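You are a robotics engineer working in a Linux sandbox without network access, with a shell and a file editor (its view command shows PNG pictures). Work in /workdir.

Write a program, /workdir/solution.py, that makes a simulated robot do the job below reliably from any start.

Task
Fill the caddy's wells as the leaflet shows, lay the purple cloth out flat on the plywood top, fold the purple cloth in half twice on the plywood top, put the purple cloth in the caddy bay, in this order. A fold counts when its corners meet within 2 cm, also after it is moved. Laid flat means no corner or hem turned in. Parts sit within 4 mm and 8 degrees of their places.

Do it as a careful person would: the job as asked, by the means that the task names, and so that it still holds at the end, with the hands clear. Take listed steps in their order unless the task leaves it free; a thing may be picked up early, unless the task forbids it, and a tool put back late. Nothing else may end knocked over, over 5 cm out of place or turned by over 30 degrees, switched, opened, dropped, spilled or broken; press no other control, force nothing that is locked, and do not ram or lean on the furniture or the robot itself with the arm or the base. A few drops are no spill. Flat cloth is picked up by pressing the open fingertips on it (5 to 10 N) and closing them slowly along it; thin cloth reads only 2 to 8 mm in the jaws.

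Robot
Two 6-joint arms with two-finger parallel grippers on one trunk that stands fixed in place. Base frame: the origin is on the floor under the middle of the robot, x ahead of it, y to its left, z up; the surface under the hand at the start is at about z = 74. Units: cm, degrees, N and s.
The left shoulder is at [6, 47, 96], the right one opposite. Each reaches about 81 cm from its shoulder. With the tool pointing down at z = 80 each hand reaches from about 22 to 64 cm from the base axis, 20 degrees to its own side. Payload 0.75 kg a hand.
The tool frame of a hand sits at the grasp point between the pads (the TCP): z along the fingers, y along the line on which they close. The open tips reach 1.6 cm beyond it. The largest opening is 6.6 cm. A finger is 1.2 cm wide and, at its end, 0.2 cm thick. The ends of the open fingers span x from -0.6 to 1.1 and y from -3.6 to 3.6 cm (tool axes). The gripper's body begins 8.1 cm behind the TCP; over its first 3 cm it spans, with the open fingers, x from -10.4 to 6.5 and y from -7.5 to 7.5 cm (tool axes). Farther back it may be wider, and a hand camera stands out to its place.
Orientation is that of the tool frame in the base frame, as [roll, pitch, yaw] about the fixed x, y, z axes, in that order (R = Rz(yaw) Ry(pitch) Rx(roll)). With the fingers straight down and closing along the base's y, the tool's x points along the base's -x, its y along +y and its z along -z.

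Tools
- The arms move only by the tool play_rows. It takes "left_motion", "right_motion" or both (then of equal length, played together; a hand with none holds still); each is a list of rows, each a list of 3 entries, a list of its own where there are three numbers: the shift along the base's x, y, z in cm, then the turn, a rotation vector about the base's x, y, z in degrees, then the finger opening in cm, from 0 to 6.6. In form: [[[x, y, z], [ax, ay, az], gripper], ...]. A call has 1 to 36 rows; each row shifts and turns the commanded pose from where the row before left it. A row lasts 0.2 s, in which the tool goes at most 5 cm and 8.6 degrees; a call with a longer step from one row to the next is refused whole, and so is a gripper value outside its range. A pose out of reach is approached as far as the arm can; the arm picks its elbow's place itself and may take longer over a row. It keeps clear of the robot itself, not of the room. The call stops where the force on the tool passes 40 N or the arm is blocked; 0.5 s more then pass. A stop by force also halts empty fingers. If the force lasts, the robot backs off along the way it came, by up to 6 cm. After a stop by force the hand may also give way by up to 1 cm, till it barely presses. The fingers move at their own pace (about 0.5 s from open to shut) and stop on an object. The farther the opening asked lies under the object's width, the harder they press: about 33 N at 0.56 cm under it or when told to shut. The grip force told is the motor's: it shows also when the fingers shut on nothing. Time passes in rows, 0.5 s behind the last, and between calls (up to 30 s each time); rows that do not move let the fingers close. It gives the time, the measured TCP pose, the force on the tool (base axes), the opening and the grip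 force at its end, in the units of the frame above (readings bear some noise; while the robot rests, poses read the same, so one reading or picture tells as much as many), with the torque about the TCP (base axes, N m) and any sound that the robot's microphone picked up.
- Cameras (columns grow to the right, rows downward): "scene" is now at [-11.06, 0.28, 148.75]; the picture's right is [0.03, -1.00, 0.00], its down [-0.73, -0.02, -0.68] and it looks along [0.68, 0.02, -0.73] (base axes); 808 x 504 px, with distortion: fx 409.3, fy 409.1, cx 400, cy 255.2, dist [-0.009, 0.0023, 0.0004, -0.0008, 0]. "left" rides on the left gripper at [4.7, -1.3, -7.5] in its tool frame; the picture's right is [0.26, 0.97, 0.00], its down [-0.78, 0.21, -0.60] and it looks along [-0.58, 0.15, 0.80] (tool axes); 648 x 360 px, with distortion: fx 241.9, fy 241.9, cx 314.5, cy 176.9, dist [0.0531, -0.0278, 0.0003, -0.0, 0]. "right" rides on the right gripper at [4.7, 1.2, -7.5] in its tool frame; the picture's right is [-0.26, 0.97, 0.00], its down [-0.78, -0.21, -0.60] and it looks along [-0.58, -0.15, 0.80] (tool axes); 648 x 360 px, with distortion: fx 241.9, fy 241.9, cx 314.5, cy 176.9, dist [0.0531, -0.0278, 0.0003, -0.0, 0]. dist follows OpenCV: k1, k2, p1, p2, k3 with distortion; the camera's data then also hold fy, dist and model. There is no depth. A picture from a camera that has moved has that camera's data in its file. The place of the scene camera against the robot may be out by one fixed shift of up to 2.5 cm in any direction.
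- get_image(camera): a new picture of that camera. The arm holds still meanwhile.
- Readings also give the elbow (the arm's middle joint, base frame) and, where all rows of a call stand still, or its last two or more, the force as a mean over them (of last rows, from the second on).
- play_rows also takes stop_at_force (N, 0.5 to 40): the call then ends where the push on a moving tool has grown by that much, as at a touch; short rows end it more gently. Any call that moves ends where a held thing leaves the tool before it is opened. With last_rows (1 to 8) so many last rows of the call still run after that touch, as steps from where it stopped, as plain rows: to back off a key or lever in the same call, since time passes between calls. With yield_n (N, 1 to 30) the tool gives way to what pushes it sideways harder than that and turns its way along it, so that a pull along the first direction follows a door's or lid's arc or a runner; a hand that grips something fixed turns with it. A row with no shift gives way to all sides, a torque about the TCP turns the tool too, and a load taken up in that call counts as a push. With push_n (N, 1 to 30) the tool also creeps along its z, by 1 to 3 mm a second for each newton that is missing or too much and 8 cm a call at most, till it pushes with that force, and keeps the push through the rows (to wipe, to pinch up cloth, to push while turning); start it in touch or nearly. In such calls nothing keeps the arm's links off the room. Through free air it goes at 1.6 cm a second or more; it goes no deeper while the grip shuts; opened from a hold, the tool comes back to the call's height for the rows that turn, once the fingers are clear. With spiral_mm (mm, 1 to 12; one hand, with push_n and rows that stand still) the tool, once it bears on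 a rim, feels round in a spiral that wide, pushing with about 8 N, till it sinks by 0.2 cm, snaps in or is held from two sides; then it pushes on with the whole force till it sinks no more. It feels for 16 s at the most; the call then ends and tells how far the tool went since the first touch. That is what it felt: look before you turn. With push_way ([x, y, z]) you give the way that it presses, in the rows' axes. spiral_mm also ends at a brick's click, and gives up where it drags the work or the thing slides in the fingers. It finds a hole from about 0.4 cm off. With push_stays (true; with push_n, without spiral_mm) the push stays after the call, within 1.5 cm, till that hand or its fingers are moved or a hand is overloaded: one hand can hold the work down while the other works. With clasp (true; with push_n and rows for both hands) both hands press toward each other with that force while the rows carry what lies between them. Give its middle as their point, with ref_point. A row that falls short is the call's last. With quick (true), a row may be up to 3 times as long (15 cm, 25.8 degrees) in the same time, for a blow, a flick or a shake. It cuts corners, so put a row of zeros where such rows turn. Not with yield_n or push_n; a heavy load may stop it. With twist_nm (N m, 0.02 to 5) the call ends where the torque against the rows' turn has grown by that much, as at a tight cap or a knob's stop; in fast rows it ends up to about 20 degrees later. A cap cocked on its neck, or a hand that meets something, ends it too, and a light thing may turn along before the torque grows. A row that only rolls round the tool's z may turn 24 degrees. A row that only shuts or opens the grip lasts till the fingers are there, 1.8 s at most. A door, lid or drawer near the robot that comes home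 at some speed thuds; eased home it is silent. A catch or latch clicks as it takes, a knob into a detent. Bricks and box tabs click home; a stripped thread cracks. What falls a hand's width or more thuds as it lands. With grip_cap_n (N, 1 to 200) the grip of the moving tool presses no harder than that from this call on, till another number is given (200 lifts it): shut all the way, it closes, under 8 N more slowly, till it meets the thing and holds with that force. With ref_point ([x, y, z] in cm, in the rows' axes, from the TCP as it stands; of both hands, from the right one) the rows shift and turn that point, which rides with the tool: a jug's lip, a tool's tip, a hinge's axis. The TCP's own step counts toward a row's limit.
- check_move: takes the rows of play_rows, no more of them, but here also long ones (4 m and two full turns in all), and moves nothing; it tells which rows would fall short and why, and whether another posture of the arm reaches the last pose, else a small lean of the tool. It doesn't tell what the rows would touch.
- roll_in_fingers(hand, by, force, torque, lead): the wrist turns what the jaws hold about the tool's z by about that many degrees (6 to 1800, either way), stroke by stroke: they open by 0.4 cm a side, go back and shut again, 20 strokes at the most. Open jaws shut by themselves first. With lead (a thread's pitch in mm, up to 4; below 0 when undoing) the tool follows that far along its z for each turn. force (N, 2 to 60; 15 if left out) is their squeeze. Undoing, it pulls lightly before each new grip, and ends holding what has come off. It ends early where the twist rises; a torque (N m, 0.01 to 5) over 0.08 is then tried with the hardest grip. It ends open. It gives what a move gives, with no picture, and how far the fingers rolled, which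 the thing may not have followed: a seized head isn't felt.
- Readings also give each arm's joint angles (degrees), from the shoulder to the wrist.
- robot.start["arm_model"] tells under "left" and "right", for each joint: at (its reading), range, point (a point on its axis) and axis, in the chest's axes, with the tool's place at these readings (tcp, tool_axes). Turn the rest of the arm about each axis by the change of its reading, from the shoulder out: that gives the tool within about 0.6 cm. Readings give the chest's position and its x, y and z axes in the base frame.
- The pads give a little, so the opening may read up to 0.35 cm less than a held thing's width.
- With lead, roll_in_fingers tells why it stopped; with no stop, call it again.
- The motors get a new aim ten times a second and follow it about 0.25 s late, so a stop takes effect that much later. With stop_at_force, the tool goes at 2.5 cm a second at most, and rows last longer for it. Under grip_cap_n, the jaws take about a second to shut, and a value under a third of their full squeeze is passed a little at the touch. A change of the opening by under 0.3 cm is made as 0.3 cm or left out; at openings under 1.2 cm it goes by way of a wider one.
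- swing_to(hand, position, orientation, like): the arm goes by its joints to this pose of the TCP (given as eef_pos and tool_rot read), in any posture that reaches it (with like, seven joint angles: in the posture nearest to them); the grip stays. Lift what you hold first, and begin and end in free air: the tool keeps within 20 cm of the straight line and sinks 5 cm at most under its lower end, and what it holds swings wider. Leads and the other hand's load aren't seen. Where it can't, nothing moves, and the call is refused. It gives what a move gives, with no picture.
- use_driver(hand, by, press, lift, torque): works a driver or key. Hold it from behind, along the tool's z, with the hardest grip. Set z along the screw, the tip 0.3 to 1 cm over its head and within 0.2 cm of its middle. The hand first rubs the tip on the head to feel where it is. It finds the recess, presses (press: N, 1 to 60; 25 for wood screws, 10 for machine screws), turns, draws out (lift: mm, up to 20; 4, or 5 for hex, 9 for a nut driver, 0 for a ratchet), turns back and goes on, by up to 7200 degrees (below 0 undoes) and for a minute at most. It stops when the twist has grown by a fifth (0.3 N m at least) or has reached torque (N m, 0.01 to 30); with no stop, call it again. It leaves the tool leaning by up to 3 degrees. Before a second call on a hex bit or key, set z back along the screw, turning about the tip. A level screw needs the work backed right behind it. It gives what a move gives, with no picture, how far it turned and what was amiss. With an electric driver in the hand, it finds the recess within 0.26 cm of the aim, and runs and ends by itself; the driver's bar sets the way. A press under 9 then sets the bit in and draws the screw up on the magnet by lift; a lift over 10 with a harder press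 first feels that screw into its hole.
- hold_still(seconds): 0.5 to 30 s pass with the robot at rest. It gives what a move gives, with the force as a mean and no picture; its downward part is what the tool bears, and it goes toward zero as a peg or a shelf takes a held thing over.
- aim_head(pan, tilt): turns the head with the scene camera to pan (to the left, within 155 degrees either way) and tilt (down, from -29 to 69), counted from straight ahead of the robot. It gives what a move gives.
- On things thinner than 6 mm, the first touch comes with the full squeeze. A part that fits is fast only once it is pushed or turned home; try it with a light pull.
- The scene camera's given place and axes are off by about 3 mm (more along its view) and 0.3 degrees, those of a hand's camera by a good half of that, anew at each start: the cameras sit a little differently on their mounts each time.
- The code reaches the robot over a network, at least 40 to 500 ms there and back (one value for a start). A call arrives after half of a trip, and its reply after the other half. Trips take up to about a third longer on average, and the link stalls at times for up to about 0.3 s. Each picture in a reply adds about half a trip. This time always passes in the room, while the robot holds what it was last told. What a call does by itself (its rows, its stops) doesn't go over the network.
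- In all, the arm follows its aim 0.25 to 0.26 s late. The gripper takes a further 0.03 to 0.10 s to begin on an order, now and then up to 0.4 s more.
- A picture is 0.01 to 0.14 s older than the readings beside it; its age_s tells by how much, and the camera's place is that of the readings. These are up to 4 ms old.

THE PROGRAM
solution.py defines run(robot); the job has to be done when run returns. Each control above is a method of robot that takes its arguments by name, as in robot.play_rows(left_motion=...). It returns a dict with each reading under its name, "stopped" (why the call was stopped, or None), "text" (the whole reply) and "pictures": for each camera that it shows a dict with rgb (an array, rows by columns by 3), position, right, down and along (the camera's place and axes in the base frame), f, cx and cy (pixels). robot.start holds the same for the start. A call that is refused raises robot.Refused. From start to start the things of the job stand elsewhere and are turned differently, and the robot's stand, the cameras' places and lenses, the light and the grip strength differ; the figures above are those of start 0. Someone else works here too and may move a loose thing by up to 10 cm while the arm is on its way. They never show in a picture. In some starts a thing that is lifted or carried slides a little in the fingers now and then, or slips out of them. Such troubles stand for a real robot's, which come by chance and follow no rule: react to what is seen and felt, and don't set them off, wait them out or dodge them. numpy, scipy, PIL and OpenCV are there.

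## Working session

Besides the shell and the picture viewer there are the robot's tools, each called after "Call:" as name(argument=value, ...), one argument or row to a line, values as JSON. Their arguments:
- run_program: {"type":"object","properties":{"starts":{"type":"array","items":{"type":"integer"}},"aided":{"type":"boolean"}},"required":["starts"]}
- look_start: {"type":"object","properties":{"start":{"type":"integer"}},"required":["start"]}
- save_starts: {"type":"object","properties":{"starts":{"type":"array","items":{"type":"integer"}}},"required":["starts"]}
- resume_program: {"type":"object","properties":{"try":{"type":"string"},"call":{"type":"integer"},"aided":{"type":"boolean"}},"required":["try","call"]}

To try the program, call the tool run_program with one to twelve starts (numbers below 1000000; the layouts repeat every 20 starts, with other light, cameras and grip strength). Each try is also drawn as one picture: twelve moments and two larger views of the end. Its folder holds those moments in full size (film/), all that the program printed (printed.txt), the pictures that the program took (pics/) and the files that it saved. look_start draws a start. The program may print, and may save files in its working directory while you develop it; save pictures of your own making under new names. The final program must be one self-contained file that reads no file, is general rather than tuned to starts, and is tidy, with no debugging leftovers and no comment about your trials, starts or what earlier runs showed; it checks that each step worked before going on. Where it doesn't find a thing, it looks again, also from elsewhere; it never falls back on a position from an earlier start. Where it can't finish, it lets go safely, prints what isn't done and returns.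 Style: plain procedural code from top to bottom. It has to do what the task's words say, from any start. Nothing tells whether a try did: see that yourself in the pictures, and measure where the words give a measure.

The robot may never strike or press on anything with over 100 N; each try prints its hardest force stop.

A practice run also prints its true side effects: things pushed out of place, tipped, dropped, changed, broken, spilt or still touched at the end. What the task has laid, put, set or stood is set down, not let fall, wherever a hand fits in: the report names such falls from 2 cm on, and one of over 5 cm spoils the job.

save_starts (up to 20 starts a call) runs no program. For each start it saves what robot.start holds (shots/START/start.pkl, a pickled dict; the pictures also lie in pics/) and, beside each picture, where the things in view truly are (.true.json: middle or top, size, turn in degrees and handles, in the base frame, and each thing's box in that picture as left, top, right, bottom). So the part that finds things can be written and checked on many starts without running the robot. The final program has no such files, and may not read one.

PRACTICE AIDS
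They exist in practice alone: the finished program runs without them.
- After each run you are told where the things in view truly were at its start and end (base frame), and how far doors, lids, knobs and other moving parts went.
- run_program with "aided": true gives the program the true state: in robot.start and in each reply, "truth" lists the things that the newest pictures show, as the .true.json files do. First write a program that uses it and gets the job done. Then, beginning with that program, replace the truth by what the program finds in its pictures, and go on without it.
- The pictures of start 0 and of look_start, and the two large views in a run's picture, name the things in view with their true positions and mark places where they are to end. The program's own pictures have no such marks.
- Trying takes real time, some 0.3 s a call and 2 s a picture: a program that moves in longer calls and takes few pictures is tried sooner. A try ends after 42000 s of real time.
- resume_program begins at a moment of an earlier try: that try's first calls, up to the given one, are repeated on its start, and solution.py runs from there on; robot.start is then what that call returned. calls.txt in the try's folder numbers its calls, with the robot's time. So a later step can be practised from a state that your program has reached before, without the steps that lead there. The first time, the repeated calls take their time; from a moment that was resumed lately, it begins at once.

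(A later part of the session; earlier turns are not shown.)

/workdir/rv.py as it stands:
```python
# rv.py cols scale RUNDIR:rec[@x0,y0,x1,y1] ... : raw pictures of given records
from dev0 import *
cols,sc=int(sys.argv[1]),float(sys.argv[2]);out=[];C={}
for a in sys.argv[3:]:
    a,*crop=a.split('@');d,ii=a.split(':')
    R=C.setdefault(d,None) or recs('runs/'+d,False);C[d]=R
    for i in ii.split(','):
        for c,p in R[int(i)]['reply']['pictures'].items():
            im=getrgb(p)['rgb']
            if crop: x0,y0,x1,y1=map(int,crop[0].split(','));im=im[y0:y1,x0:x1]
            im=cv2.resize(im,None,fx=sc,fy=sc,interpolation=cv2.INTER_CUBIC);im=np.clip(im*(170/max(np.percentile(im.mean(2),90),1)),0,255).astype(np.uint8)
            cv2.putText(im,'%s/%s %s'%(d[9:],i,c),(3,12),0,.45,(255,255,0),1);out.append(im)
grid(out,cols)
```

```bash
cd /workdir && for s in 47 41 56 45 49 51 53 58 59; do echo == $s; grep -h "hem \|SPOT\|uneven\|FLAPS \(tent\|laid 1\|spread\)\|GAPS \(flat\|fold1\)" runs/031_start$s/log.txt | sed 's/top [0-9.]*$//' | cut -c1-200 | head -44; done | head -230
```

```text
== 47
[83 186 993] GAPS flat [29.2, 29.2, 29.3, 29.3, 41.9, 40.9] [[46.8, 39.8, 74.1], [17.7, 37.9, 74.5], [18.9, 8.6, 74.1], [48.0, 10.5, 74.2]] 
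[85 193 1009] hem right -14.91 14.77 [-14.9, -14.81] width 29.68
[87 198 1024] hem left -14.68 15.23 [15.25, 15.1] width 29.9
[87 198 1024] SPOT right [33.61, 11.13] to corners [31.61, 31.17, 14.9, 14.42]
[87 198 1024] SPOT left [32.99, 38.36] to corners [13.92, 15.27, 32.88, 31.62]
[94 219 1192] FLAPS tent 1 left tip [33.1, 38.3, 77.2] hold 0.89 A[11.4, 1.2, 0.0] B[-13.0, -0.0, 0.4] 
[94 219 1192] FLAPS tent 1 right tip [33.8, 11.5, 77.2] hold 0.22 C[-11.5, -2.8, 0.0] D[12.6, -1.5, 0.2] 
[95 219 1194] uneven left -0.56 [-13.51, -0.31] [12.05, 0.48]
[96 219 1196] uneven right 2.35 [-11.87, -1.28] [13.31, 0.18]
[100 227 1256] FLAPS spread 1 left tip [33.0, 38.2, 79.1] hold 6.57 A[13.8, 0.7, 0.0] B[-13.3, -0.1, 0.4] 
[100 227 1256] FLAPS spread 1 right tip [33.7, 11.9, 79.3] hold 6.6 C[-13.1, -2.7, 0.0] D[14.0, -2.5, 0.1] 
[102 230 1262] hem right -13.06 14.72 [-14.75, -14.78] width 27.78
[104 232 1269] hem left -12.82 15.22 [14.6, 15.0] width 28.05
[104 232 1269] SPOT right [34.51, 11.27] to corners [30.89, 30.06, 13.95, 13.36]
[104 232 1269] SPOT left [33.93, 38.03] to corners [12.9, 14.21, 32.27, 31.16]
[110 246 1363] FLAPS tent 1 left tip [34.1, 37.9, 77.2] hold 0.23 A[9.3, 1.3, 0.0] B[-12.7, 0.9, 0.3] 
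[110 246 1363] FLAPS tent 1 right tip [34.2, 11.8, 77.0] hold 0.23 C[-11.5, -2.6, 0.0] D[11.0, -1.9, 0.2] 
[111 246 1370] uneven left -2.42 [-13.16, 0.49] [9.84, 0.64]
[112 246 1374] uneven right 0.74 [-11.81, -1.28] [11.65, 0.62]
[116 256 1438] FLAPS spread 1 left tip [33.9, 37.9, 79.1] hold 6.58 A[12.1, 0.7, 0.0] B[-13.2, 0.4, 0.4] 
[116 256 1438] FLAPS spread 1 right tip [34.4, 12.0, 79.6] hold 6.6 C[-12.1, -2.9, 0.0] D[12.6, -1.9, 0.2] 
[118 258 1444] hem right nan 13.88 [-14.96, -14.72] width nan
[120 260 1449] hem left nan 14.32 [14.64, 14.96] width nan
[123 268 1466] GAPS fold1 [25.4, 24.8, 28.4, 29.2, 38.7, 37.6] [[46.0, 39.2, 74.1], [20.7, 37.6, 74.5], [22.4, 8.5, 74.1], [47.1, 10.8, 74.3]] 
[169 358 1794] GAPS flat [28.9, 29.5, 29.4, 29.2, 41.7, 41.0] [[48.7, 38.2, 74.2], [19.8, 38.8, 74.5], [18.3, 9.6, 74.1], [47.8, 8.8, 74.1]] 
[171 364 1809] hem right -15.03 14.83 [-14.88, -14.89] width 29.86
[173 368 1817] hem left -14.63 15.1 [15.38, 15.27] width 29.73
[173 368 1817] SPOT right [33.18, 10.6] to corners [31.71, 31.24, 14.88, 14.75]
[173 368 1817] SPOT left [34.92, 38.04] to corners [13.81, 15.11, 32.89, 31.92]
[179 381 1894] FLAPS tent 1 left tip [35.2, 38.0, 77.3] hold 0.86 A[11.2, 0.9, 0.0] B[-13.3, 1.0, 0.3] 
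[179 381 1894] FLAPS tent 1 right tip [33.3, 11.7, 78.3] hold 0.95 C[-12.8, -2.3, 0.0] D[11.0, -2.2, 0.0] 
[180 381 1896] uneven left -0.99 [-13.69, 0.48] [11.8, 0.31]
[181 381 1898] uneven right -0.62 [-13.14, -1.82] [11.61, 0.86]
[183 389 1941] FLAPS laid 1 left tip [29.8, 39.1, 74.9] hold 0.86 A[11.8, 1.1, 0.3] B[13.1, 0.7, 0.0] 
[183 389 1941] FLAPS laid 1 right tip [29.8, 12.2, 75.6] hold 0.95 C[13.2, -2.0, 0.2] D[12.0, -1.7, 0.3] 
[188 402 1978] GAPS fold1 [1.3, 1.2, 29.5, 29.4, 29.8, 29.1] [[42.0, 39.9, 74.2], [43.2, 39.5, 74.1], [42.9, 10.1, 74.3], [41.7, 10.4, 74.4]] 
== 41
[68 150 737] GAPS flat [29.3, 29.4, 29.3, 29.2, 41.2, 41.7] [[62.0, 3.4, 74.1], [32.7, 4.7, 74.1], [34.3, 33.9, 74.1], [63.7, 32.6, 74.3]] 
[70 156 751] hem right -14.87 14.82 [-14.83, -14.75] width 29.69
[72 162 765] hem left -14.93 14.89 [14.95, 15.13] width 29.82
[72 162 765] SPOT right [47.55, 5.7] to corners [14.6, 14.91, 31.18, 31.37]
[72 162 765] SPOT left [49.41, 32.51] to corners [31.69, 32.45, 15.21, 14.26]
[77 173 843] FLAPS tent 1 left tip [49.8, 32.4, 77.5] hold 0.28 C[-13.3, 1.5, 0.0] D[11.1, 1.9, 0.1] 
[77 173 843] FLAPS tent 1 right tip [47.9, 6.6, 78.1] hold 0.24 A[12.6, -1.8, 0.0] B[-12.2, -2.5, 0.0] 
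[78 173 844] uneven left -1.59 [-13.71, 0.46] [11.21, 1.05]
[79 173 847] uneven right 1.26 [-12.91, -2.64] [13.27, 0.4]
[83 187 982] FLAPS spread 1 left tip [49.5, 32.4, 79.1] hold 6.61 C[-13.8, 2.0, 0.0] D[12.2, 2.0, 0.2] 
[83 187 982] FLAPS spread 1 right tip [47.5, 6.2, 79.1] hold 6.54 A[13.4, -1.3, 0.0] B[-15.1, -0.7, 0.0] 
[85 189 988] hem right -15.19 13.5 [-13.74, -13.93] width 28.69
[87 191 994] hem left -13.95 13.11 [15.73, 15.65] width 27.06
[87 191 994] SPOT right [46.78, 6.7] to corners [14.22, 14.43, 30.44, 30.89]
[87 191 994] SPOT left [49.05, 33.18] to corners [31.33, 31.71, 13.32, 12.73]
[94 207 1112] FLAPS tent 1 left tip [49.2, 33.0, 77.2] hold 0.21 C[-13.1, 0.3, 0.0] D[9.5, 2.2, 0.0] 
[94 207 1112] FLAPS tent 1 right tip [47.1, 7.3, 77.5] hold 0.21 A[12.8, -1.4, 0.0] B[-10.5, -3.5, 0.0] 
[95 207 1114] uneven left -3.05 [-13.54, -0.52] [9.59, 1.19]
[96 207 1117] uneven right 2.57 [-11.88, -2.02] [13.54, -0.06]
[100 218 1199] FLAPS spread 1 left tip [48.9, 33.0, 79.0] hold 6.58 C[-13.3, 0.9, 0.0] D[11.6, 1.7, 0.0] 
[100 218 1199] FLAPS spread 1 right tip [46.7, 7.3, 79.0] hold 6.58 A[14.0, -1.8, 0.0] B[-13.8, -2.2, 0.0] 
[102 220 1204] hem right -14.72 13.33 [-13.87, -13.6] width 28.05
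[104 222 1209] hem left -13.92 nan [15.26, 15.73] width nan
[107 231 1228] GAPS fold1 [27.8, 24.9, 29.3, 28.9, 38.9, 39.6] [[60.7, 4.8, 74.1], [32.9, 5.8, 74.1], [35.7, 34.6, 74.1], [60.6, 34.1, 74.1]] 
[135 298 1432] GAPS flat [29.3, 28.6, 29.4, 29.7, 40.9, 41.9] [[62.9, 5.7, 74.1], [33.6, 4.2, 74.1], [33.3, 33.9, 74.1], [61.9, 35.1, 74.3]] 
[137 304 1443] hem right -15.09 14.82 [-14.91, -14.9] width 29.91
[139 310 1454] hem left -14.3 15.01 [15.0, 14.95] width 29.31
[139 310 1454] SPOT right [48.37, 6.68] to corners [14.52, 15.01, 31.15, 31.48]
[139 310 1454] SPOT left [47.91, 33.53] to corners [31.58, 32.63, 14.65, 14.05]
[146 330 1597] FLAPS tent 1 left tip [48.5, 33.2, 77.3] hold 0.24 C[-11.9, 2.3, 0.0] D[10.7, 1.9, 0.1] 
[146 330 1597] FLAPS tent 1 right tip [48.7, 7.4, 77.6] hold 0.21 A[12.7, -1.7, 0.0] B[-12.6, -1.7, 0.0] 
[147 330 1598] uneven left -0.7 [-12.44, 1.3] [10.84, 1.21]
[148 330 1600] uneven right 1.42 [-13.18, -4.5] [13.7, 0.27]
[152 339 1662] FLAPS spread 1 left tip [48.1, 33.3, 79.1] hold 6.61 C[-12.4, 2.8, 0.0] D[10.4, 2.3, 0.2] 
[152 339 1662] FLAPS spread 1 right tip [49.1, 7.3, 79.6] hold 6.58 A[12.7, -1.3, 0.0] B[-15.7, -0.5, 0.0] 
[154 341 1667] hem right -14.9 13.18 [-13.68, -14.05] width 28.08
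[156 343 1672] hem left -13.3 nan [15.22, 15.5] width nan
[159 352 1693] GAPS fold1 [28.4, 22.8, 29.6, 29.5, 38.9, 39.1] [[61.9, 6.7, 74.1], [33.5, 6.0, 74.1], [35.6, 35.4, 74.1], [58.4, 36.1, 74.3]] 
[175 390 1815] GAPS flat [29.4, 28.4, 29.4, 29.6, 41.0, 41.6] [[62.7, 5.7, 74.1], [33.3, 4.2, 74.1], [32.8, 33.8, 74.1], [61.2, 35.1, 74.3]] 
[177 396 1830] hem right -15.14 14.83 [-14.79, -14.94] width 29.97
[179 401 1839] hem left -14.49 14.8 [15.0, 14.94] width 29.29
[179 401 1839] SPOT right [48.03, 6.68] to corners [14.67, 14.97, 31.14, 31.33]
[179 401 1839] SPOT left [47.38, 33.48] to corners [31.69, 32.49, 14.62, 13.88]
[186 421 1963] FLAPS tent 1 left tip [47.6, 33.2, 77.3] hold 0.32 C[-10.7, 2.1, 0.0] D[11.4, 1.2, 0.1] 
== 56
[136 342 2044] GAPS flat [29.2, 28.4, 28.2, 28.7, 40.5, 40.5] [[23.9, 38.1, 74.8], [24.9, 8.9, 75.0], [53.6, 10.5, 74.7], [52.1, 38.9, 74.1]] 
[138 349 2057] hem right -14.5 14.8 [-14.92, -14.76] width 29.3
[140 354 2069] hem left -14.11 15.54 [14.8, 14.8] width 29.65
[140 354 2069] SPOT right [39.29, 11.24] to corners [31.0, 14.6, 14.3, 30.5]
[140 354 2069] SPOT left [38.91, 37.93] to corners [15.04, 32.22, 31.08, 13.2]
[146 366 2129] FLAPS tent 1 left tip [39.3, 37.8, 77.4] hold 0.84 A[-12.6, 0.9, 0.6] D[10.5, -0.1, 0.0] 
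[146 366 2129] FLAPS tent 1 right tip [39.4, 11.8, 78.1] hold 0.3 B[-10.9, -2.6, 0.9] C[10.6, -2.9, 0.4] 
[147 366 2131] uneven left unseen [26, 0]
[148 366 2133] uneven right 0.86 [-11.4, -2.64] [11.35, 1.75]
[150 373 2185] FLAPS laid 1 left tip [30.0, 38.9, 75.0] hold 0.82 A[12.9, -0.0, 0.0] D[11.7, 0.2, 0.5] 
[150 373 2185] FLAPS laid 1 right tip [29.8, 12.4, 75.5] hold 0.3 B[10.8, -3.1, 0.0] C[11.4, -2.6, 0.5] 
[155 386 2249] GAPS fold1 [29.7, 29.2, 1.3, 1.0, 29.0, 29.8] [[42.9, 38.9, 74.1], [40.6, 9.3, 74.1], [41.3, 9.9, 74.5], [41.7, 39.1, 74.6]] 
== 45
[226 519 2607] GAPS flat [29.3, 29.2, 29.1, 29.4, 41.7, 41.1] [[49.3, 12.6, 74.3], [48.8, 41.9, 74.1], [19.4, 41.6, 74.6], [20.2, 12.4, 74.1]] 
[228 526 2629] hem right -14.54 14.78 [-14.8, -14.91] width 29.32
[230 530 2644] hem left -14.74 15.04 [15.07, 14.99] width 29.78
[230 530 2644] SPOT right [34.76, 14.32] to corners [14.59, 30.96, 31.36, 14.73]
[230 530 2644] SPOT left [34.77, 41.17] to corners [32.01, 14.01, 15.42, 32.24]
[238 552 2874] FLAPS tent 1 left tip [35.0, 41.1, 77.1] hold 0.22 B[11.1, 0.7, 0.0] C[-12.2, 1.5, 0.5] 
[238 552 2874] FLAPS tent 1 right tip [34.4, 15.2, 77.1] hold 0.32 A[11.1, -3.1, 0.2] D[-11.2, -1.9, 0.0] 
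[239 552 2876] uneven left -0.3 [-12.8, 0.88] [11.6, 0.14]
[240 552 2879] uneven right 0.64 [-11.54, -2.04] [11.28, 1.69]
[242 560 2963] FLAPS laid 1 left tip [29.9, 42.2, 75.0] hold 0.22 B[11.6, 1.2, 0.3] C[12.9, 0.4, 0.0] 
[242 560 2963] FLAPS laid 1 right tip [30.2, 16.0, 75.3] hold 0.32 A[11.7, -2.3, 0.2] D[10.0, -2.6, 0.1] 
[247 573 3025] GAPS fold1 [29.4, 29.2, 1.7, 1.5, 28.7, 29.8] [[42.5, 13.9, 74.4], [41.5, 43.3, 74.4], [42.8, 42.6, 74.1], [40.8, 13.5, 74.3]] 
== 49
[78 171 783] GAPS flat [29.3, 29.1, 29.6, 29.2, 41.8, 41.1] [[54.0, 39.4, 74.1], [24.7, 38.8, 74.1], [24.7, 9.6, 74.5], [53.8, 9.8, 74.4]] 
[80 177 799] hem right -15.21 14.53 [-15.12, -14.96] width 29.73
[82 182 810] hem left -14.78 15.0 [15.02, 14.96] width 29.78
[82 182 810] SPOT right [39.36, 11.33] to corners [31.7, 31.15, 14.73, 14.54]
[82 182 810] SPOT left [39.78, 38.27] to corners [14.29, 15.07, 32.35, 31.71]
[89 201 998] FLAPS tent 1 left tip [39.7, 38.2, 77.1] hold 0.19 A[11.3, 1.4, 0.0] B[-12.8, 0.1, 0.0] 
[89 201 998] FLAPS tent 1 right tip [39.8, 12.1, 77.6] hold 0.26 C[-10.9, -3.3, 0.4] D[10.9, -2.3, 0.2] 
[90 201 1000] uneven left -0.76 [-13.1, -1.08] [11.45, 0.36]
[91 201 1004] uneven right -0.46 [-12.43, -4.4] [11.07, 1.07]
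[93 209 1070] FLAPS laid 1 left tip [30.3, 39.3, 75.1] hold 0.19 A[11.4, 1.6, 0.0] B[13.2, -0.2, 0.1] 
[93 209 1070] FLAPS laid 1 right tip [29.9, 13.0, 75.3] hold 0.26 C[10.9, -3.5, 0.0] D[11.5, -1.8, 1.0] 
[98 221 1113] GAPS fold1 [2.5, 2.0, 29.7, 29.7, 31.4, 28.0] [[41.7, 40.8, 74.1], [43.5, 39.0, 74.2], [40.9, 9.4, 74.1], [41.6, 11.1, 74.8]] 
[131 299 1463] GAPS flat [29.2, 29.4, 29.2, 29.6, 41.6, 41.4] [[55.1, 38.1, 74.9], [25.9, 38.4, 74.1], [25.6, 8.8, 74.5], [55.0, 8.9, 74.2]] 
[133 306 1475] hem right -15.11 14.67 [-15.01, -14.98] width 29.78
[135 311 1486] hem left -14.76 14.78 [14.82, 14.91] width 29.54
[135 311 1486] SPOT right [40.36, 10.65] to corners [31.2, 31.31, 14.85, 14.76]
[135 311 1486] SPOT left [41.04, 37.4] to corners [14.1, 15.16, 32.47, 31.72]
[143 332 1616] FLAPS tent 1 left tip [41.4, 37.3, 77.2] hold 0.26 A[10.8, 2.0, 0.7] B[-12.7, 1.2, 0.0] 
[143 332 1616] FLAPS tent 1 right tip [40.6, 11.0, 77.0] hold 0.78 C[-11.5, -2.1, 0.4] D[12.6, -1.2, 0.1] 
[144 332 1617] uneven left -0.72 [-12.91, 0.23] [11.29, 1.28]
[145 332 1620] uneven right 1.0 [-12.36, -4.26] [12.46, 0.2]
[147 339 1679] FLAPS laid 1 left tip [30.2, 38.5, 74.9] hold 0.27 A[11.5, 2.2, 0.7] B[13.0, 0.8, 0.1] 
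[147 339 1679] FLAPS laid 1 right tip [30.3, 12.5, 75.4] hold 0.78 C[11.2, -2.9, 0.0] D[13.4, -1.2, 0.5] 
[152 351 1720] GAPS fold1 [2.1, 2.9, 29.5, 29.8, 31.1, 28.0] [[41.9, 40.6, 75.0], [43.2, 39.2, 74.2], [41.4, 9.5, 74.1], [43.7, 11.2, 74.4]] 
[227 527 2493] GAPS flat [29.2, 29.6, 29.6, 29.5, 41.7, 41.7] [[54.3, 8.5, 74.4], [54.4, 37.7, 74.1], [24.9, 38.1, 74.1], [24.7, 8.5, 74.5]] 
[229 534 2511] hem right -15.2 14.67 [-15.04, -14.99] width 29.88
[231 538 2525] hem left -15.14 14.86 [14.9, 14.87] width 30.0
[231 538 2525] SPOT right [39.49, 10.22] to corners [14.92, 31.3, 31.48, 14.87]
[231 538 2525] SPOT left [40.07, 37.02] to corners [31.85, 14.37, 15.19, 32.36]
[236 550 2636] FLAPS tent 1 left tip [40.3, 36.8, 77.2] hold 0.27 B[11.0, 1.2, 0.0] C[-12.5, 0.7, 0.0] 
[236 550 2636] FLAPS tent 1 right tip [39.7, 10.9, 77.0] hold 0.29 A[11.5, -2.5, 0.3] D[-10.6, -2.9, 0.3] 
[237 550 2639] uneven left -0.76 [-12.88, -0.27] [11.22, 0.21]
[238 550 2642] uneven right 1.05 [-12.04, -2.31] [12.2, 1.08]
[240 558 2724] FLAPS laid 1 left tip [30.0, 38.3, 75.0] hold 0.27 B[11.7, 1.2, 0.0] C[13.1, -0.3, 0.0] 
[240 558 2724] FLAPS laid 1 right tip [30.1, 12.1, 75.4] hold 0.29 A[11.8, -2.3, 0.6] D[10.5, -3.4, 0.0] 
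[245 570 2780] GAPS fold1 [29.6, 29.3, 2.0, 2.0, 28.1, 30.7] [[42.0, 9.7, 74.9], [41.8, 39.3, 74.1], [43.1, 37.8, 74.1], [40.6, 8.6, 74.1]] 
== 51
[138 309 1449] GAPS flat [29.1, 29.4, 29.4, 29.6, 41.7, 41.4] [[25.6, 38.2, 74.1], [54.7, 39.1, 74.1], [55.9, 9.5, 74.1], [26.5, 8.8, 74.1]] 
[140 315 1461] hem right -14.88 14.94 [-14.76, -14.87] width 29.82
[142 320 1471] hem left -15.17 14.74 [15.12, 15.24] width 29.91
[142 320 1471] SPOT right [41.09, 11.12] to corners [31.17, 31.09, 14.9, 14.78]
[142 320 1471] SPOT left [40.36, 38.0] to corners [14.75, 14.39, 32.49, 32.35]
[149 338 1592] FLAPS tent 1 left tip [40.6, 38.0, 77.1] hold 0.27 A[-12.0, 0.4, 0.0] B[11.2, 0.7, 0.0] 
[149 338 1592] FLAPS tent 1 right tip [41.3, 11.8, 77.2] hold 0.29 C[10.9, -2.6, 0.0] D[-9.8, -2.8, 0.1] 
[150 338 1594] uneven left -0.7 [-12.66, -0.39] [11.07, 0.1]
[151 338 1597] uneven right unseen [3, 25]
[153 346 1656] FLAPS laid 1 left tip [30.2, 39.2, 74.9] hold 0.27 A[11.9, 0.6, 0.2] B[11.7, 1.0, 0.2] 
[153 346 1656] FLAPS laid 1 right tip [30.1, 12.7, 75.3] hold 0.29 C[11.5, -2.3, 0.1] D[10.8, -2.6, 0.0] 
[158 359 1706] GAPS fold1 [0.4, 0.9, 29.5, 29.5, 29.2, 29.8] [[42.5, 39.7, 74.3], [42.2, 40.0, 74.4], [41.7, 10.5, 74.1], [40.9, 10.2, 74.1]] 
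== 53
[109 261 1207] GAPS flat [29.7, 29.4, 29.7, 29.5, 42.1, 41.5] [[57.5, -0.2, 74.5], [54.4, 29.3, 74.2], [25.0, 26.6, 74.1], [27.9, -2.7, 74.1]] 
[111 267 1221] hem right -14.86 15.09 [-14.83, -14.9] width 29.94
[113 272 1233] hem left -14.92 14.91 [14.96, 14.92] width 29.83
[113 272 1233] SPOT right [42.8, -0.04] to corners [14.68, 31.54, 32.06, 15.16]
[113 272 1233] SPOT left [40.75, 27.13] to corners [32.03, 13.79, 15.79, 32.48]
[119 291 1385] FLAPS tent 1 left tip [41.0, 27.0, 77.3] hold 0.28 B[10.5, 1.8, 0.1] C[-13.0, 1.6, 0.0] 
[119 291 1385] FLAPS tent 1 right tip [43.2, 0.4, 77.6] hold 0.24 A[12.4, -1.3, 0.3] D[-12.7, -1.5, 0.0] 
[120 291 1387] uneven left -0.39 [-12.78, 0.76] [11.49, 0.69]
[121 291 1390] uneven right 0.89 [-12.9, -1.23] [12.89, 0.06]
[123 299 1446] FLAPS laid 1 left tip [29.7, 28.3, 74.9] hold 0.28 B[11.3, 1.5, 0.3] C[12.4, 1.6, 0.0] 
[123 299 1446] FLAPS laid 1 right tip [29.7, 1.1, 75.1] hold 0.24 A[13.5, -1.0, 0.5] D[13.2, -1.0, 0.0] 
[128 311 1487] GAPS fold1 [29.7, 29.8, 0.6, 1.1, 29.7, 29.8] [[43.2, 0.2, 74.6], [41.1, 29.8, 74.4], [42.2, 29.9, 74.1], [42.9, 0.1, 74.1]] 
== 58
[89 197 1040] GAPS flat [29.1, 29.3, 29.3, 29.5, 42.1, 40.8] [[54.7, 32.8, 74.1], [25.6, 32.2, 74.9], [25.3, 2.7, 74.1], [54.6, 3.5, 74.2]] 
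[91 203 1056] hem right -15.05 14.62 [-14.84, -14.73] width 29.67
[93 207 1066] hem left -14.74 14.79 [14.66, 14.6] width 29.53
[93 207 1066] SPOT right [40.03, 4.52] to corners [31.85, 31.2, 14.83, 14.62]
[93 207 1066] SPOT left [40.25, 31.38] to corners [14.53, 14.66, 32.34, 31.36]
[98 219 1151] FLAPS tent 1 left tip [40.3, 31.3, 77.1] hold 0.8 A[11.5, 1.9, 0.0] B[-12.7, 1.2, 0.8] 
[98 219 1151] FLAPS tent 1 right tip [40.0, 5.0, 77.2] hold 0.84 C[-11.6, -2.2, 0.0] D[12.4, -1.6, 0.0] 
[99 219 1153] uneven left -1.33 [-13.74, 0.79] [11.51, 0.78]
[100 219 1155] uneven right 1.8 [-11.83, -0.86] [12.73, 0.33]
[104 227 1210] FLAPS spread 1 left tip [40.3, 31.4, 79.4] hold 6.61 A[12.4, 1.9, 0.0] B[-13.8, 0.6, 0.7] 
[104 227 1210] FLAPS spread 1 right tip [39.9, 4.8, 79.0] hold 6.57 C[-12.7, -2.0, 0.0] D[13.0, -1.2, 0.1] 
[106 229 1216] hem right -13.23 13.31 [-14.82, -13.96] width 26.54
[108 231 1222] hem left -13.55 13.25 [14.8, 14.78] width 26.8
[108 231 1222] SPOT right [40.28, 4.92] to corners [31.16, 30.19, 13.17, 12.78]
[108 231 1222] SPOT left [40.08, 31.54] to corners [12.79, 13.57, 31.63, 30.52]
[114 250 1357] FLAPS tent 1 left tip [40.3, 31.3, 77.2] hold 0.27 A[11.3, 1.6, 0.0] B[-12.5, 0.7, 0.8] 
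[114 250 1357] FLAPS tent 1 right tip [40.4, 5.4, 77.3] hold 0.27 C[-10.0, -3.0, 0.0] D[10.7, -2.2, 0.1] 
[115 250 1359] uneven left -1.39 [-13.42, 0.15] [11.13, 0.51]
[116 250 1361] uneven right 1.5 [-10.44, -0.48] [11.03, 0.93]
[118 257 1422] FLAPS laid 1 left tip [29.6, 32.4, 75.0] hold 0.27 A[12.0, 1.5, 0.1] B[13.4, 0.3, 0.0] 
[118 257 1422] FLAPS laid 1 right tip [29.9, 6.0, 74.6] hold 0.27 C[9.8, -3.1, 0.0] D[11.3, -2.0, 0.0] 
[123 270 1467] GAPS fold1 [1.8, 1.8, 29.5, 29.5, 30.6, 28.3] [[41.7, 33.9, 74.2], [43.0, 32.7, 74.1], [40.3, 3.3, 74.1], [41.7, 4.4, 74.2]] 
== 59
[131 300 1475] GAPS flat [29.2, 29.5, 29.6, 29.2, 42.0, 41.1] [[54.6, 39.9, 74.1], [25.4, 38.9, 74.2], [25.4, 9.7, 74.1], [54.9, 10.3, 74.3]] 
[133 306 1489] hem right -14.94 14.63 [-14.87, -14.62] width 29.57
[135 311 1500] hem left -14.88 14.77 [14.89, 14.93] width 29.66
[135 311 1500] SPOT right [40.6, 11.99] to corners [31.2, 30.89, 15.37, 14.4]
[135 311 1500] SPOT left [40.22, 38.54] to corners [14.44, 14.83, 32.45, 31.85]
[144 330 1609] FLAPS tent 1 left tip [40.5, 38.5, 77.3] hold 0.23 A[11.2, 1.7, 0.0] B[-12.6, 0.3, 0.1] 
[144 330 1609] FLAPS tent 1 right tip [41.0, 12.7, 77.4] hold 0.23 C[-11.8, -3.5, 0.0] D[11.0, -2.3, 0.1] 
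[145 330 1611] uneven left -0.76 [-13.06, -0.71] [11.41, 0.38]
[146 330 1613] uneven right unseen [0, 23]
[148 337 1670] FLAPS laid 1 left tip [30.4, 39.7, 74.9] hold 0.23 A[11.9, 1.7, 0.0] B[13.2, -0.6, 0.0] 
[148 337 1670] FLAPS laid 1 right tip [30.3, 13.6, 75.6] hold 0.23 C[10.8, -3.9, 0.0] D[11.7, -2.0, 0.1] 
[153 350 1709] GAPS fold1 [2.5, 2.2, 29.6, 29.4, 31.5, 27.4] [[42.4, 41.2, 74.1], [43.6, 39.0, 74.1], [41.1, 9.7, 74.1], [42.1, 11.6, 74.3]] 
[230 523 2548] GAPS flat [28.7, 28.6, 29.4, 28.4, 40.8, 40.6] [[55.6, 36.9, 74.7], [27.0, 38.7, 75.1], [24.6, 10.4, 74.1], [53.1, 7.6, 74.1]] 
[232 529 2562] hem right -14.2 14.79 [-14.5, -14.53] width 28.99
[234 534 2574] hem left -15.25 14.49 [14.33, 14.59] width 29.74
[234 534 2574] SPOT right [39.21, 11.14] to corners [30.51, 30.12, 14.63, 14.34]
[234 534 2574] SPOT left [41.24, 37.0] to corners [14.36, 14.34, 31.4, 31.72]
[242 556 2772] FLAPS tent 1 left tip [41.6, 36.9, 77.3] hold 0.23 A[10.9, 1.7, 0.6] B[-12.6, 1.0, 1.0] 
[242 556 2772] FLAPS tent 1 right tip [39.2, 11.7, 77.0] hold 0.27 C[-11.3, -3.3, 0.0] D[11.3, -2.6, 0.0] 
[243 556 2774] uneven left -2.07 [-14.25, 0.02] [11.29, 0.77]
[244 556 2777] uneven right -0.05 [-12.24, -1.94] [11.29, 1.39]
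[248 568 2892] FLAPS spread 1 left tip [41.6, 36.9, 79.1] hold 6.55 A[12.8, 2.5, 0.6] B[-15.4, 0.6, 1.0] 
[248 568 2892] FLAPS spread 1 right tip [39.2, 11.8, 79.3] hold 6.59 C[-12.5, -3.3, 0.0] D[14.3, -1.7, 0.0] 
[250 570 2899] hem right -12.95 14.61 [-14.26, -13.8] width 27.56
[252 572 2904] hem left -15.71 13.58 [15.03, 15.59] width 29.29
[252 572 2904] SPOT right [39.78, 11.58] to corners [30.54, 30.4, 13.52, 13.79]
[252 572 2904] SPOT left [40.63, 37.9] to corners [13.97, 14.27, 31.61, 31.67]
[258 586 3032] FLAPS tent 1 left tip [40.8, 37.9, 77.3] hold 0.31 A[11.0, 2.0, 0.6] B[-10.4, 0.8, 1.0] 
[258 586 3032] FLAPS tent 1 right tip [39.6, 11.9, 77.0] hold 0.27 C[-11.1, -2.5, 0.0] D[11.4, -1.6, 0.0] 
[259 586 3034] uneven left 0.27 [-11.88, -0.17] [11.25, 1.07]
[260 586 3037] uneven right 0.23 [-11.98, -1.97] [11.31, 0.38]
[262 594 3113] FLAPS laid 1 left tip [30.2, 39.1, 74.8] hold 0.27 A[10.9, 1.3, 0.6] B[7.6, 1.7, 0.0] 
[262 594 3113] FLAPS laid 1 right tip [30.0, 12.8, 75.4] hold 0.27 C[11.8, -1.3, 0.0] D[11.6, -2.0, 0.0] 
[267 606 3163] GAPS fold1 [3.4, 0.7, 29.5, 29.4, 28.8, 30.1] [[41.3, 40.4, 74.8], [38.0, 40.8, 74.1], [41.5, 11.6, 74.1], [41.4, 10.9, 74.1]] 
```

```bash
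cd /workdir && cat > t60.py <<'E'
# fold-2 residuals from logs
import re,glob,numpy as np,ast
def arr(l): return np.array(ast.literal_eval(re.search(r'\[\[.*\]\]',l).group(0)))
for d in sorted(glob.glob('runs/03[01]_start*')):
    L=open(d+'/log.txt').read().split('\n');f1=sh=None
    for i,l in enumerate(L):
        if 'GAPS fold1' in l: f1=arr(l)
        if 'GAPS shoved' in l and f1 is not None: sh=arr(l);ov=L[i-1].split('] ',1)[1]
        if 'FLAPS laid 2' in l: laid=l
        if 'GAPS fold2' in l and sh is not None:
            c=arr(l);left=np.argsort(-sh[:,1])[:2];right=np.argsort(-sh[:,1])[2:]
            e=sh[left].mean(0)-sh[right].mean(0);yaw=np.degrees(np.arctan2(-e[0],e[1]))
            r=c[left].mean(0)-c[right].mean(0)
            g=lambda c,p:np.linalg.norm(c[p[0]]-c[p[1]])
            mx=max(np.linalg.norm(a-b) for a in c for b in c);mx2=max(np.linalg.norm((a-b)[:2]) for a in c for b in c)
            print(d[5:],'open-edge yaw %5.1f len %.1f'%(yaw,np.linalg.norm(e)),'|',ov[:36].ljust(36),'| resid',r.round(1),'right moved',(c[right].mean(0)-sh[right].mean(0)).round(1),'pairs f1 %.1f %.1f sh %.1f %.1f f2 %.1f %.1f'%(g(f1,left),g(f1,right),g(sh,left),g(sh,right),g(c,left),g(c,right)),'max %.1f %.1f'%(mx,mx2))
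            f1=sh=None
E
python3 t60.py; for s in 47 56 45 49 51 53 58 59; do grep -h "STRIP" runs/031_start$s/log.txt | cut -d' ' -f1 | tr -d '[' | tr '\n' ',' | sed "s/^/031_start$s:/;s/,$/ /"; done
```

```text
030_start0 open-edge yaw   0.0 len 29.2 | overhang 2.18 -1.57 seen 1.8         | resid [-0.9 -0.4  0.8] right moved [0.1 0.  0. ] pairs f1 2.3 1.5 sh 2.3 1.4 f2 1.8 1.4 max 2.5 2.4
030_start1 open-edge yaw -11.2 len 27.0 | overhang 1.65 0.3 seen 1.72          | resid [ 4.6 -1.   0.2] right moved [ 0.1 -0.7 -0.1] pairs f1 2.7 8.3 sh 2.6 8.3 f2 2.1 8.9 max 10.0 10.0
030_start10 open-edge yaw  -1.6 len 29.7 | overhang 2.17 -0.94 seen 2.19        | resid [0.4 0.3 0.6] right moved [ 0.1 -0.1  0. ] pairs f1 0.4 0.6 sh 0.4 0.6 f2 0.4 0.5 max 1.0 0.8
030_start12 open-edge yaw   0.6 len 29.3 | overhang 1.67 -2.08 seen 1.46        | resid [-1.5 -0.2  0.6] right moved [ 0.1 -0.1  0. ] pairs f1 4.1 1.2 sh 4.1 2.3 f2 3.7 2.3 max 4.3 4.3
030_start15 open-edge yaw   2.1 len 29.5 | overhang 2.02 0.43 seen 1.83         | resid [-0.9 -0.6  1.1] right moved [ 0.  -0.1  0. ] pairs f1 2.1 1.0 sh 2.1 1.0 f2 1.7 1.1 max 2.3 2.1
030_start16 open-edge yaw  -8.8 len 28.0 | overhang 1.94 -1.5 seen 1.65         | resid [ 4.  -1.6  0.4] right moved [-0.1 -0.6  0. ] pairs f1 2.4 7.8 sh 2.3 7.8 f2 2.3 7.9 max 8.7 8.7
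030_start17 open-edge yaw  -3.1 len 29.5 | overhang 2.15 -2.17 seen 2.38        | resid [0.2 0.7 0.5] right moved [ 0.  -0.6  0. ] pairs f1 0.6 0.4 sh 1.0 0.4 f2 0.9 0.3 max 1.3 1.0
030_start4 open-edge yaw  -4.0 len 28.6 | overhang 1.85 -1.51 seen 1.02        | resid [ 2.7 10.5  1.2] right moved [-0.1 -1.4  0. ] pairs f1 4.2 5.2 sh 3.9 5.0 f2 19.5 5.0 max 22.3 22.2
030_start6 open-edge yaw  -0.6 len 29.6 | overhang 1.9 -1.85 seen 1.91         | resid [-0.7 -1.   0.9] right moved [ 0.1 -0.2 -0.1] pairs f1 0.4 0.9 sh 0.4 1.1 f2 0.5 0.7 max 1.9 1.6
030_start8 open-edge yaw  -2.5 len 28.2 | overhang 1.84 0.83 seen 1.28         | resid [ 2.  -1.1  0. ] right moved [ 0. -0.  0.] pairs f1 1.6 4.5 sh 1.7 4.4 f2 1.6 4.5 max 4.5 4.5
031_start45 open-edge yaw   0.6 len 29.2 | overhang 2.05 -0.86 seen 2.0         | resid [-1.1 -0.2  1.1] right moved [ 0.2 -0.3  0.1] pairs f1 1.5 1.7 sh 1.5 1.8 f2 1.9 1.8 max 2.8 2.7
031_start47 open-edge yaw  -1.3 len 29.4 | overhang 2.09 -1.07 seen 2.35        | resid [ 0.4 -0.4  0.2] right moved [-0.1 -0.9 -0. ] pairs f1 1.3 1.2 sh 1.5 1.2 f2 1.3 1.1 max 1.5 1.5
031_start49 open-edge yaw  -2.7 len 29.5 | overhang 1.89 -0.9 seen 1.96         | resid [-0.4  1.2  0.7] right moved [ 0.  -0.4 -0.2] pairs f1 2.0 2.0 sh 1.9 2.0 f2 3.6 2.1 max 3.6 3.5
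031_start51 open-edge yaw  -2.9 len 29.5 | overhang 1.76 -1.8 seen 2.01         | resid [0.5 0.7 0.7] right moved [-0.  -0.7  0.1] pairs f1 0.4 0.9 sh 0.5 0.9 f2 1.1 0.9 max 1.9 1.8
031_start53 open-edge yaw   0.8 len 29.7 | overhang 1.72 -1.18 seen 1.77        | resid [-0.9 -1.   0.1] right moved [ 0.  -0.1  0. ] pairs f1 1.1 0.6 sh 1.1 0.6 f2 1.2 0.6 max 2.1 2.1
031_start56 open-edge yaw  -1.8 len 29.5 | overhang 1.82 -0.74 seen 1.69        | resid [0.7 1.  1.4] right moved [-0.2 -0.5 -0.2] pairs f1 1.3 1.0 sh 1.3 1.0 f2 1.5 0.9 max 2.9 2.2
031_start58 open-edge yaw  -1.9 len 29.8 | overhang 1.89 -0.27 seen 1.67        | resid [0.2 0.5 1. ] right moved [ 0.  -0.1 -0.1] pairs f1 1.8 1.8 sh 1.8 2.0 f2 2.2 2.0 max 2.8 2.5
031_start59 open-edge yaw   2.1 len 29.5 | overhang 1.83 -0.87 seen 2.28        | resid [-1.8 -0.8  1.2] right moved [0.1 0.  0. ] pairs f1 3.4 0.7 sh 3.3 0.7 f2 3.3 0.6 max 3.9 3.4
031_start47:190 031_start56:157 031_start45:249 031_start49:100,154,247 031_start51:160 031_start53:130 031_start58:125 031_start59:155,269 
```

```bash
cd /workdir && python3 rv.py 3 1.0 031_start47:190 031_start56:157 031_start45:249 031_start49:100,154,247 031_start51:160 031_start53:130 031_start58:125 031_start59:155,269 && for s in 47 56 45 49 51 53 58 59; do grep -h "FLAPS laid 2" runs/031_start$s/log.txt | cut -c1-200; done
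```

```text
[218 457 2284] FLAPS laid 2 left tip [37.1, 44.2, 75.6] hold 0.24 A[4.7, -2.6, 1.6] B[6.0, -2.3, 1.5] C[5.6, -2.2, 0.2] D[4.4, -2.0, 0.3] top 76.9
[177 425 2556] FLAPS laid 2 left tip [36.1, 43.0, 75.5] hold 0.23 A[6.1, -0.8, 1.6] B[4.4, -1.9, 0.0] C[5.1, -1.3, 0.4] D[4.8, -0.8, 1.3] top 76.7
[275 623 3368] FLAPS laid 2 left tip [36.9, 44.1, 75.6] hold 0.24 A[6.5, -1.0, 0.2] B[4.2, -1.9, 2.7] C[5.4, -1.0, 3.0] D[4.8, -1.5, 0.1] top 78.5
[267 609 3025] FLAPS laid 2 left tip [36.2, 42.6, 75.7] hold 0.24 A[5.9, -1.0, 0.2] B[2.7, -0.5, 0.3] C[6.4, -0.6, 1.1] D[4.3, -2.4, 0.0] top 76.9
[187 411 1938] FLAPS laid 2 left tip [36.3, 42.8, 75.7] hold 0.26 A[6.0, -1.7, 1.5] B[5.6, -1.8, 1.6] C[6.0, -2.3, 0.1] D[5.1, -2.5, 0.0] top 77.3
[150 352 1700] FLAPS laid 2 left tip [36.4, 33.3, 75.5] hold 0.24 A[6.3, -0.9, 0.5] B[4.6, -1.9, 1.3] C[5.7, -1.9, 1.7] D[6.0, -1.0, 0.0] top 76.7
[145 309 1654] FLAPS laid 2 left tip [35.5, 38.1, 75.7] hold 0.23 A[5.4, -1.9, 1.5] B[6.7, -0.4, 1.3] C[5.1, -2.2, 0.0] D[6.6, -1.0, 0.0] top 77.1
[295 657 3514] FLAPS laid 2 left tip [36.5, 42.8, 75.6] hold 0.23 A[5.2, -1.6, 1.2] B[1.7, -0.0, 3.6] C[5.7, -0.4, 0.0] D[5.6, -1.0, 0.1] top 77.7
```

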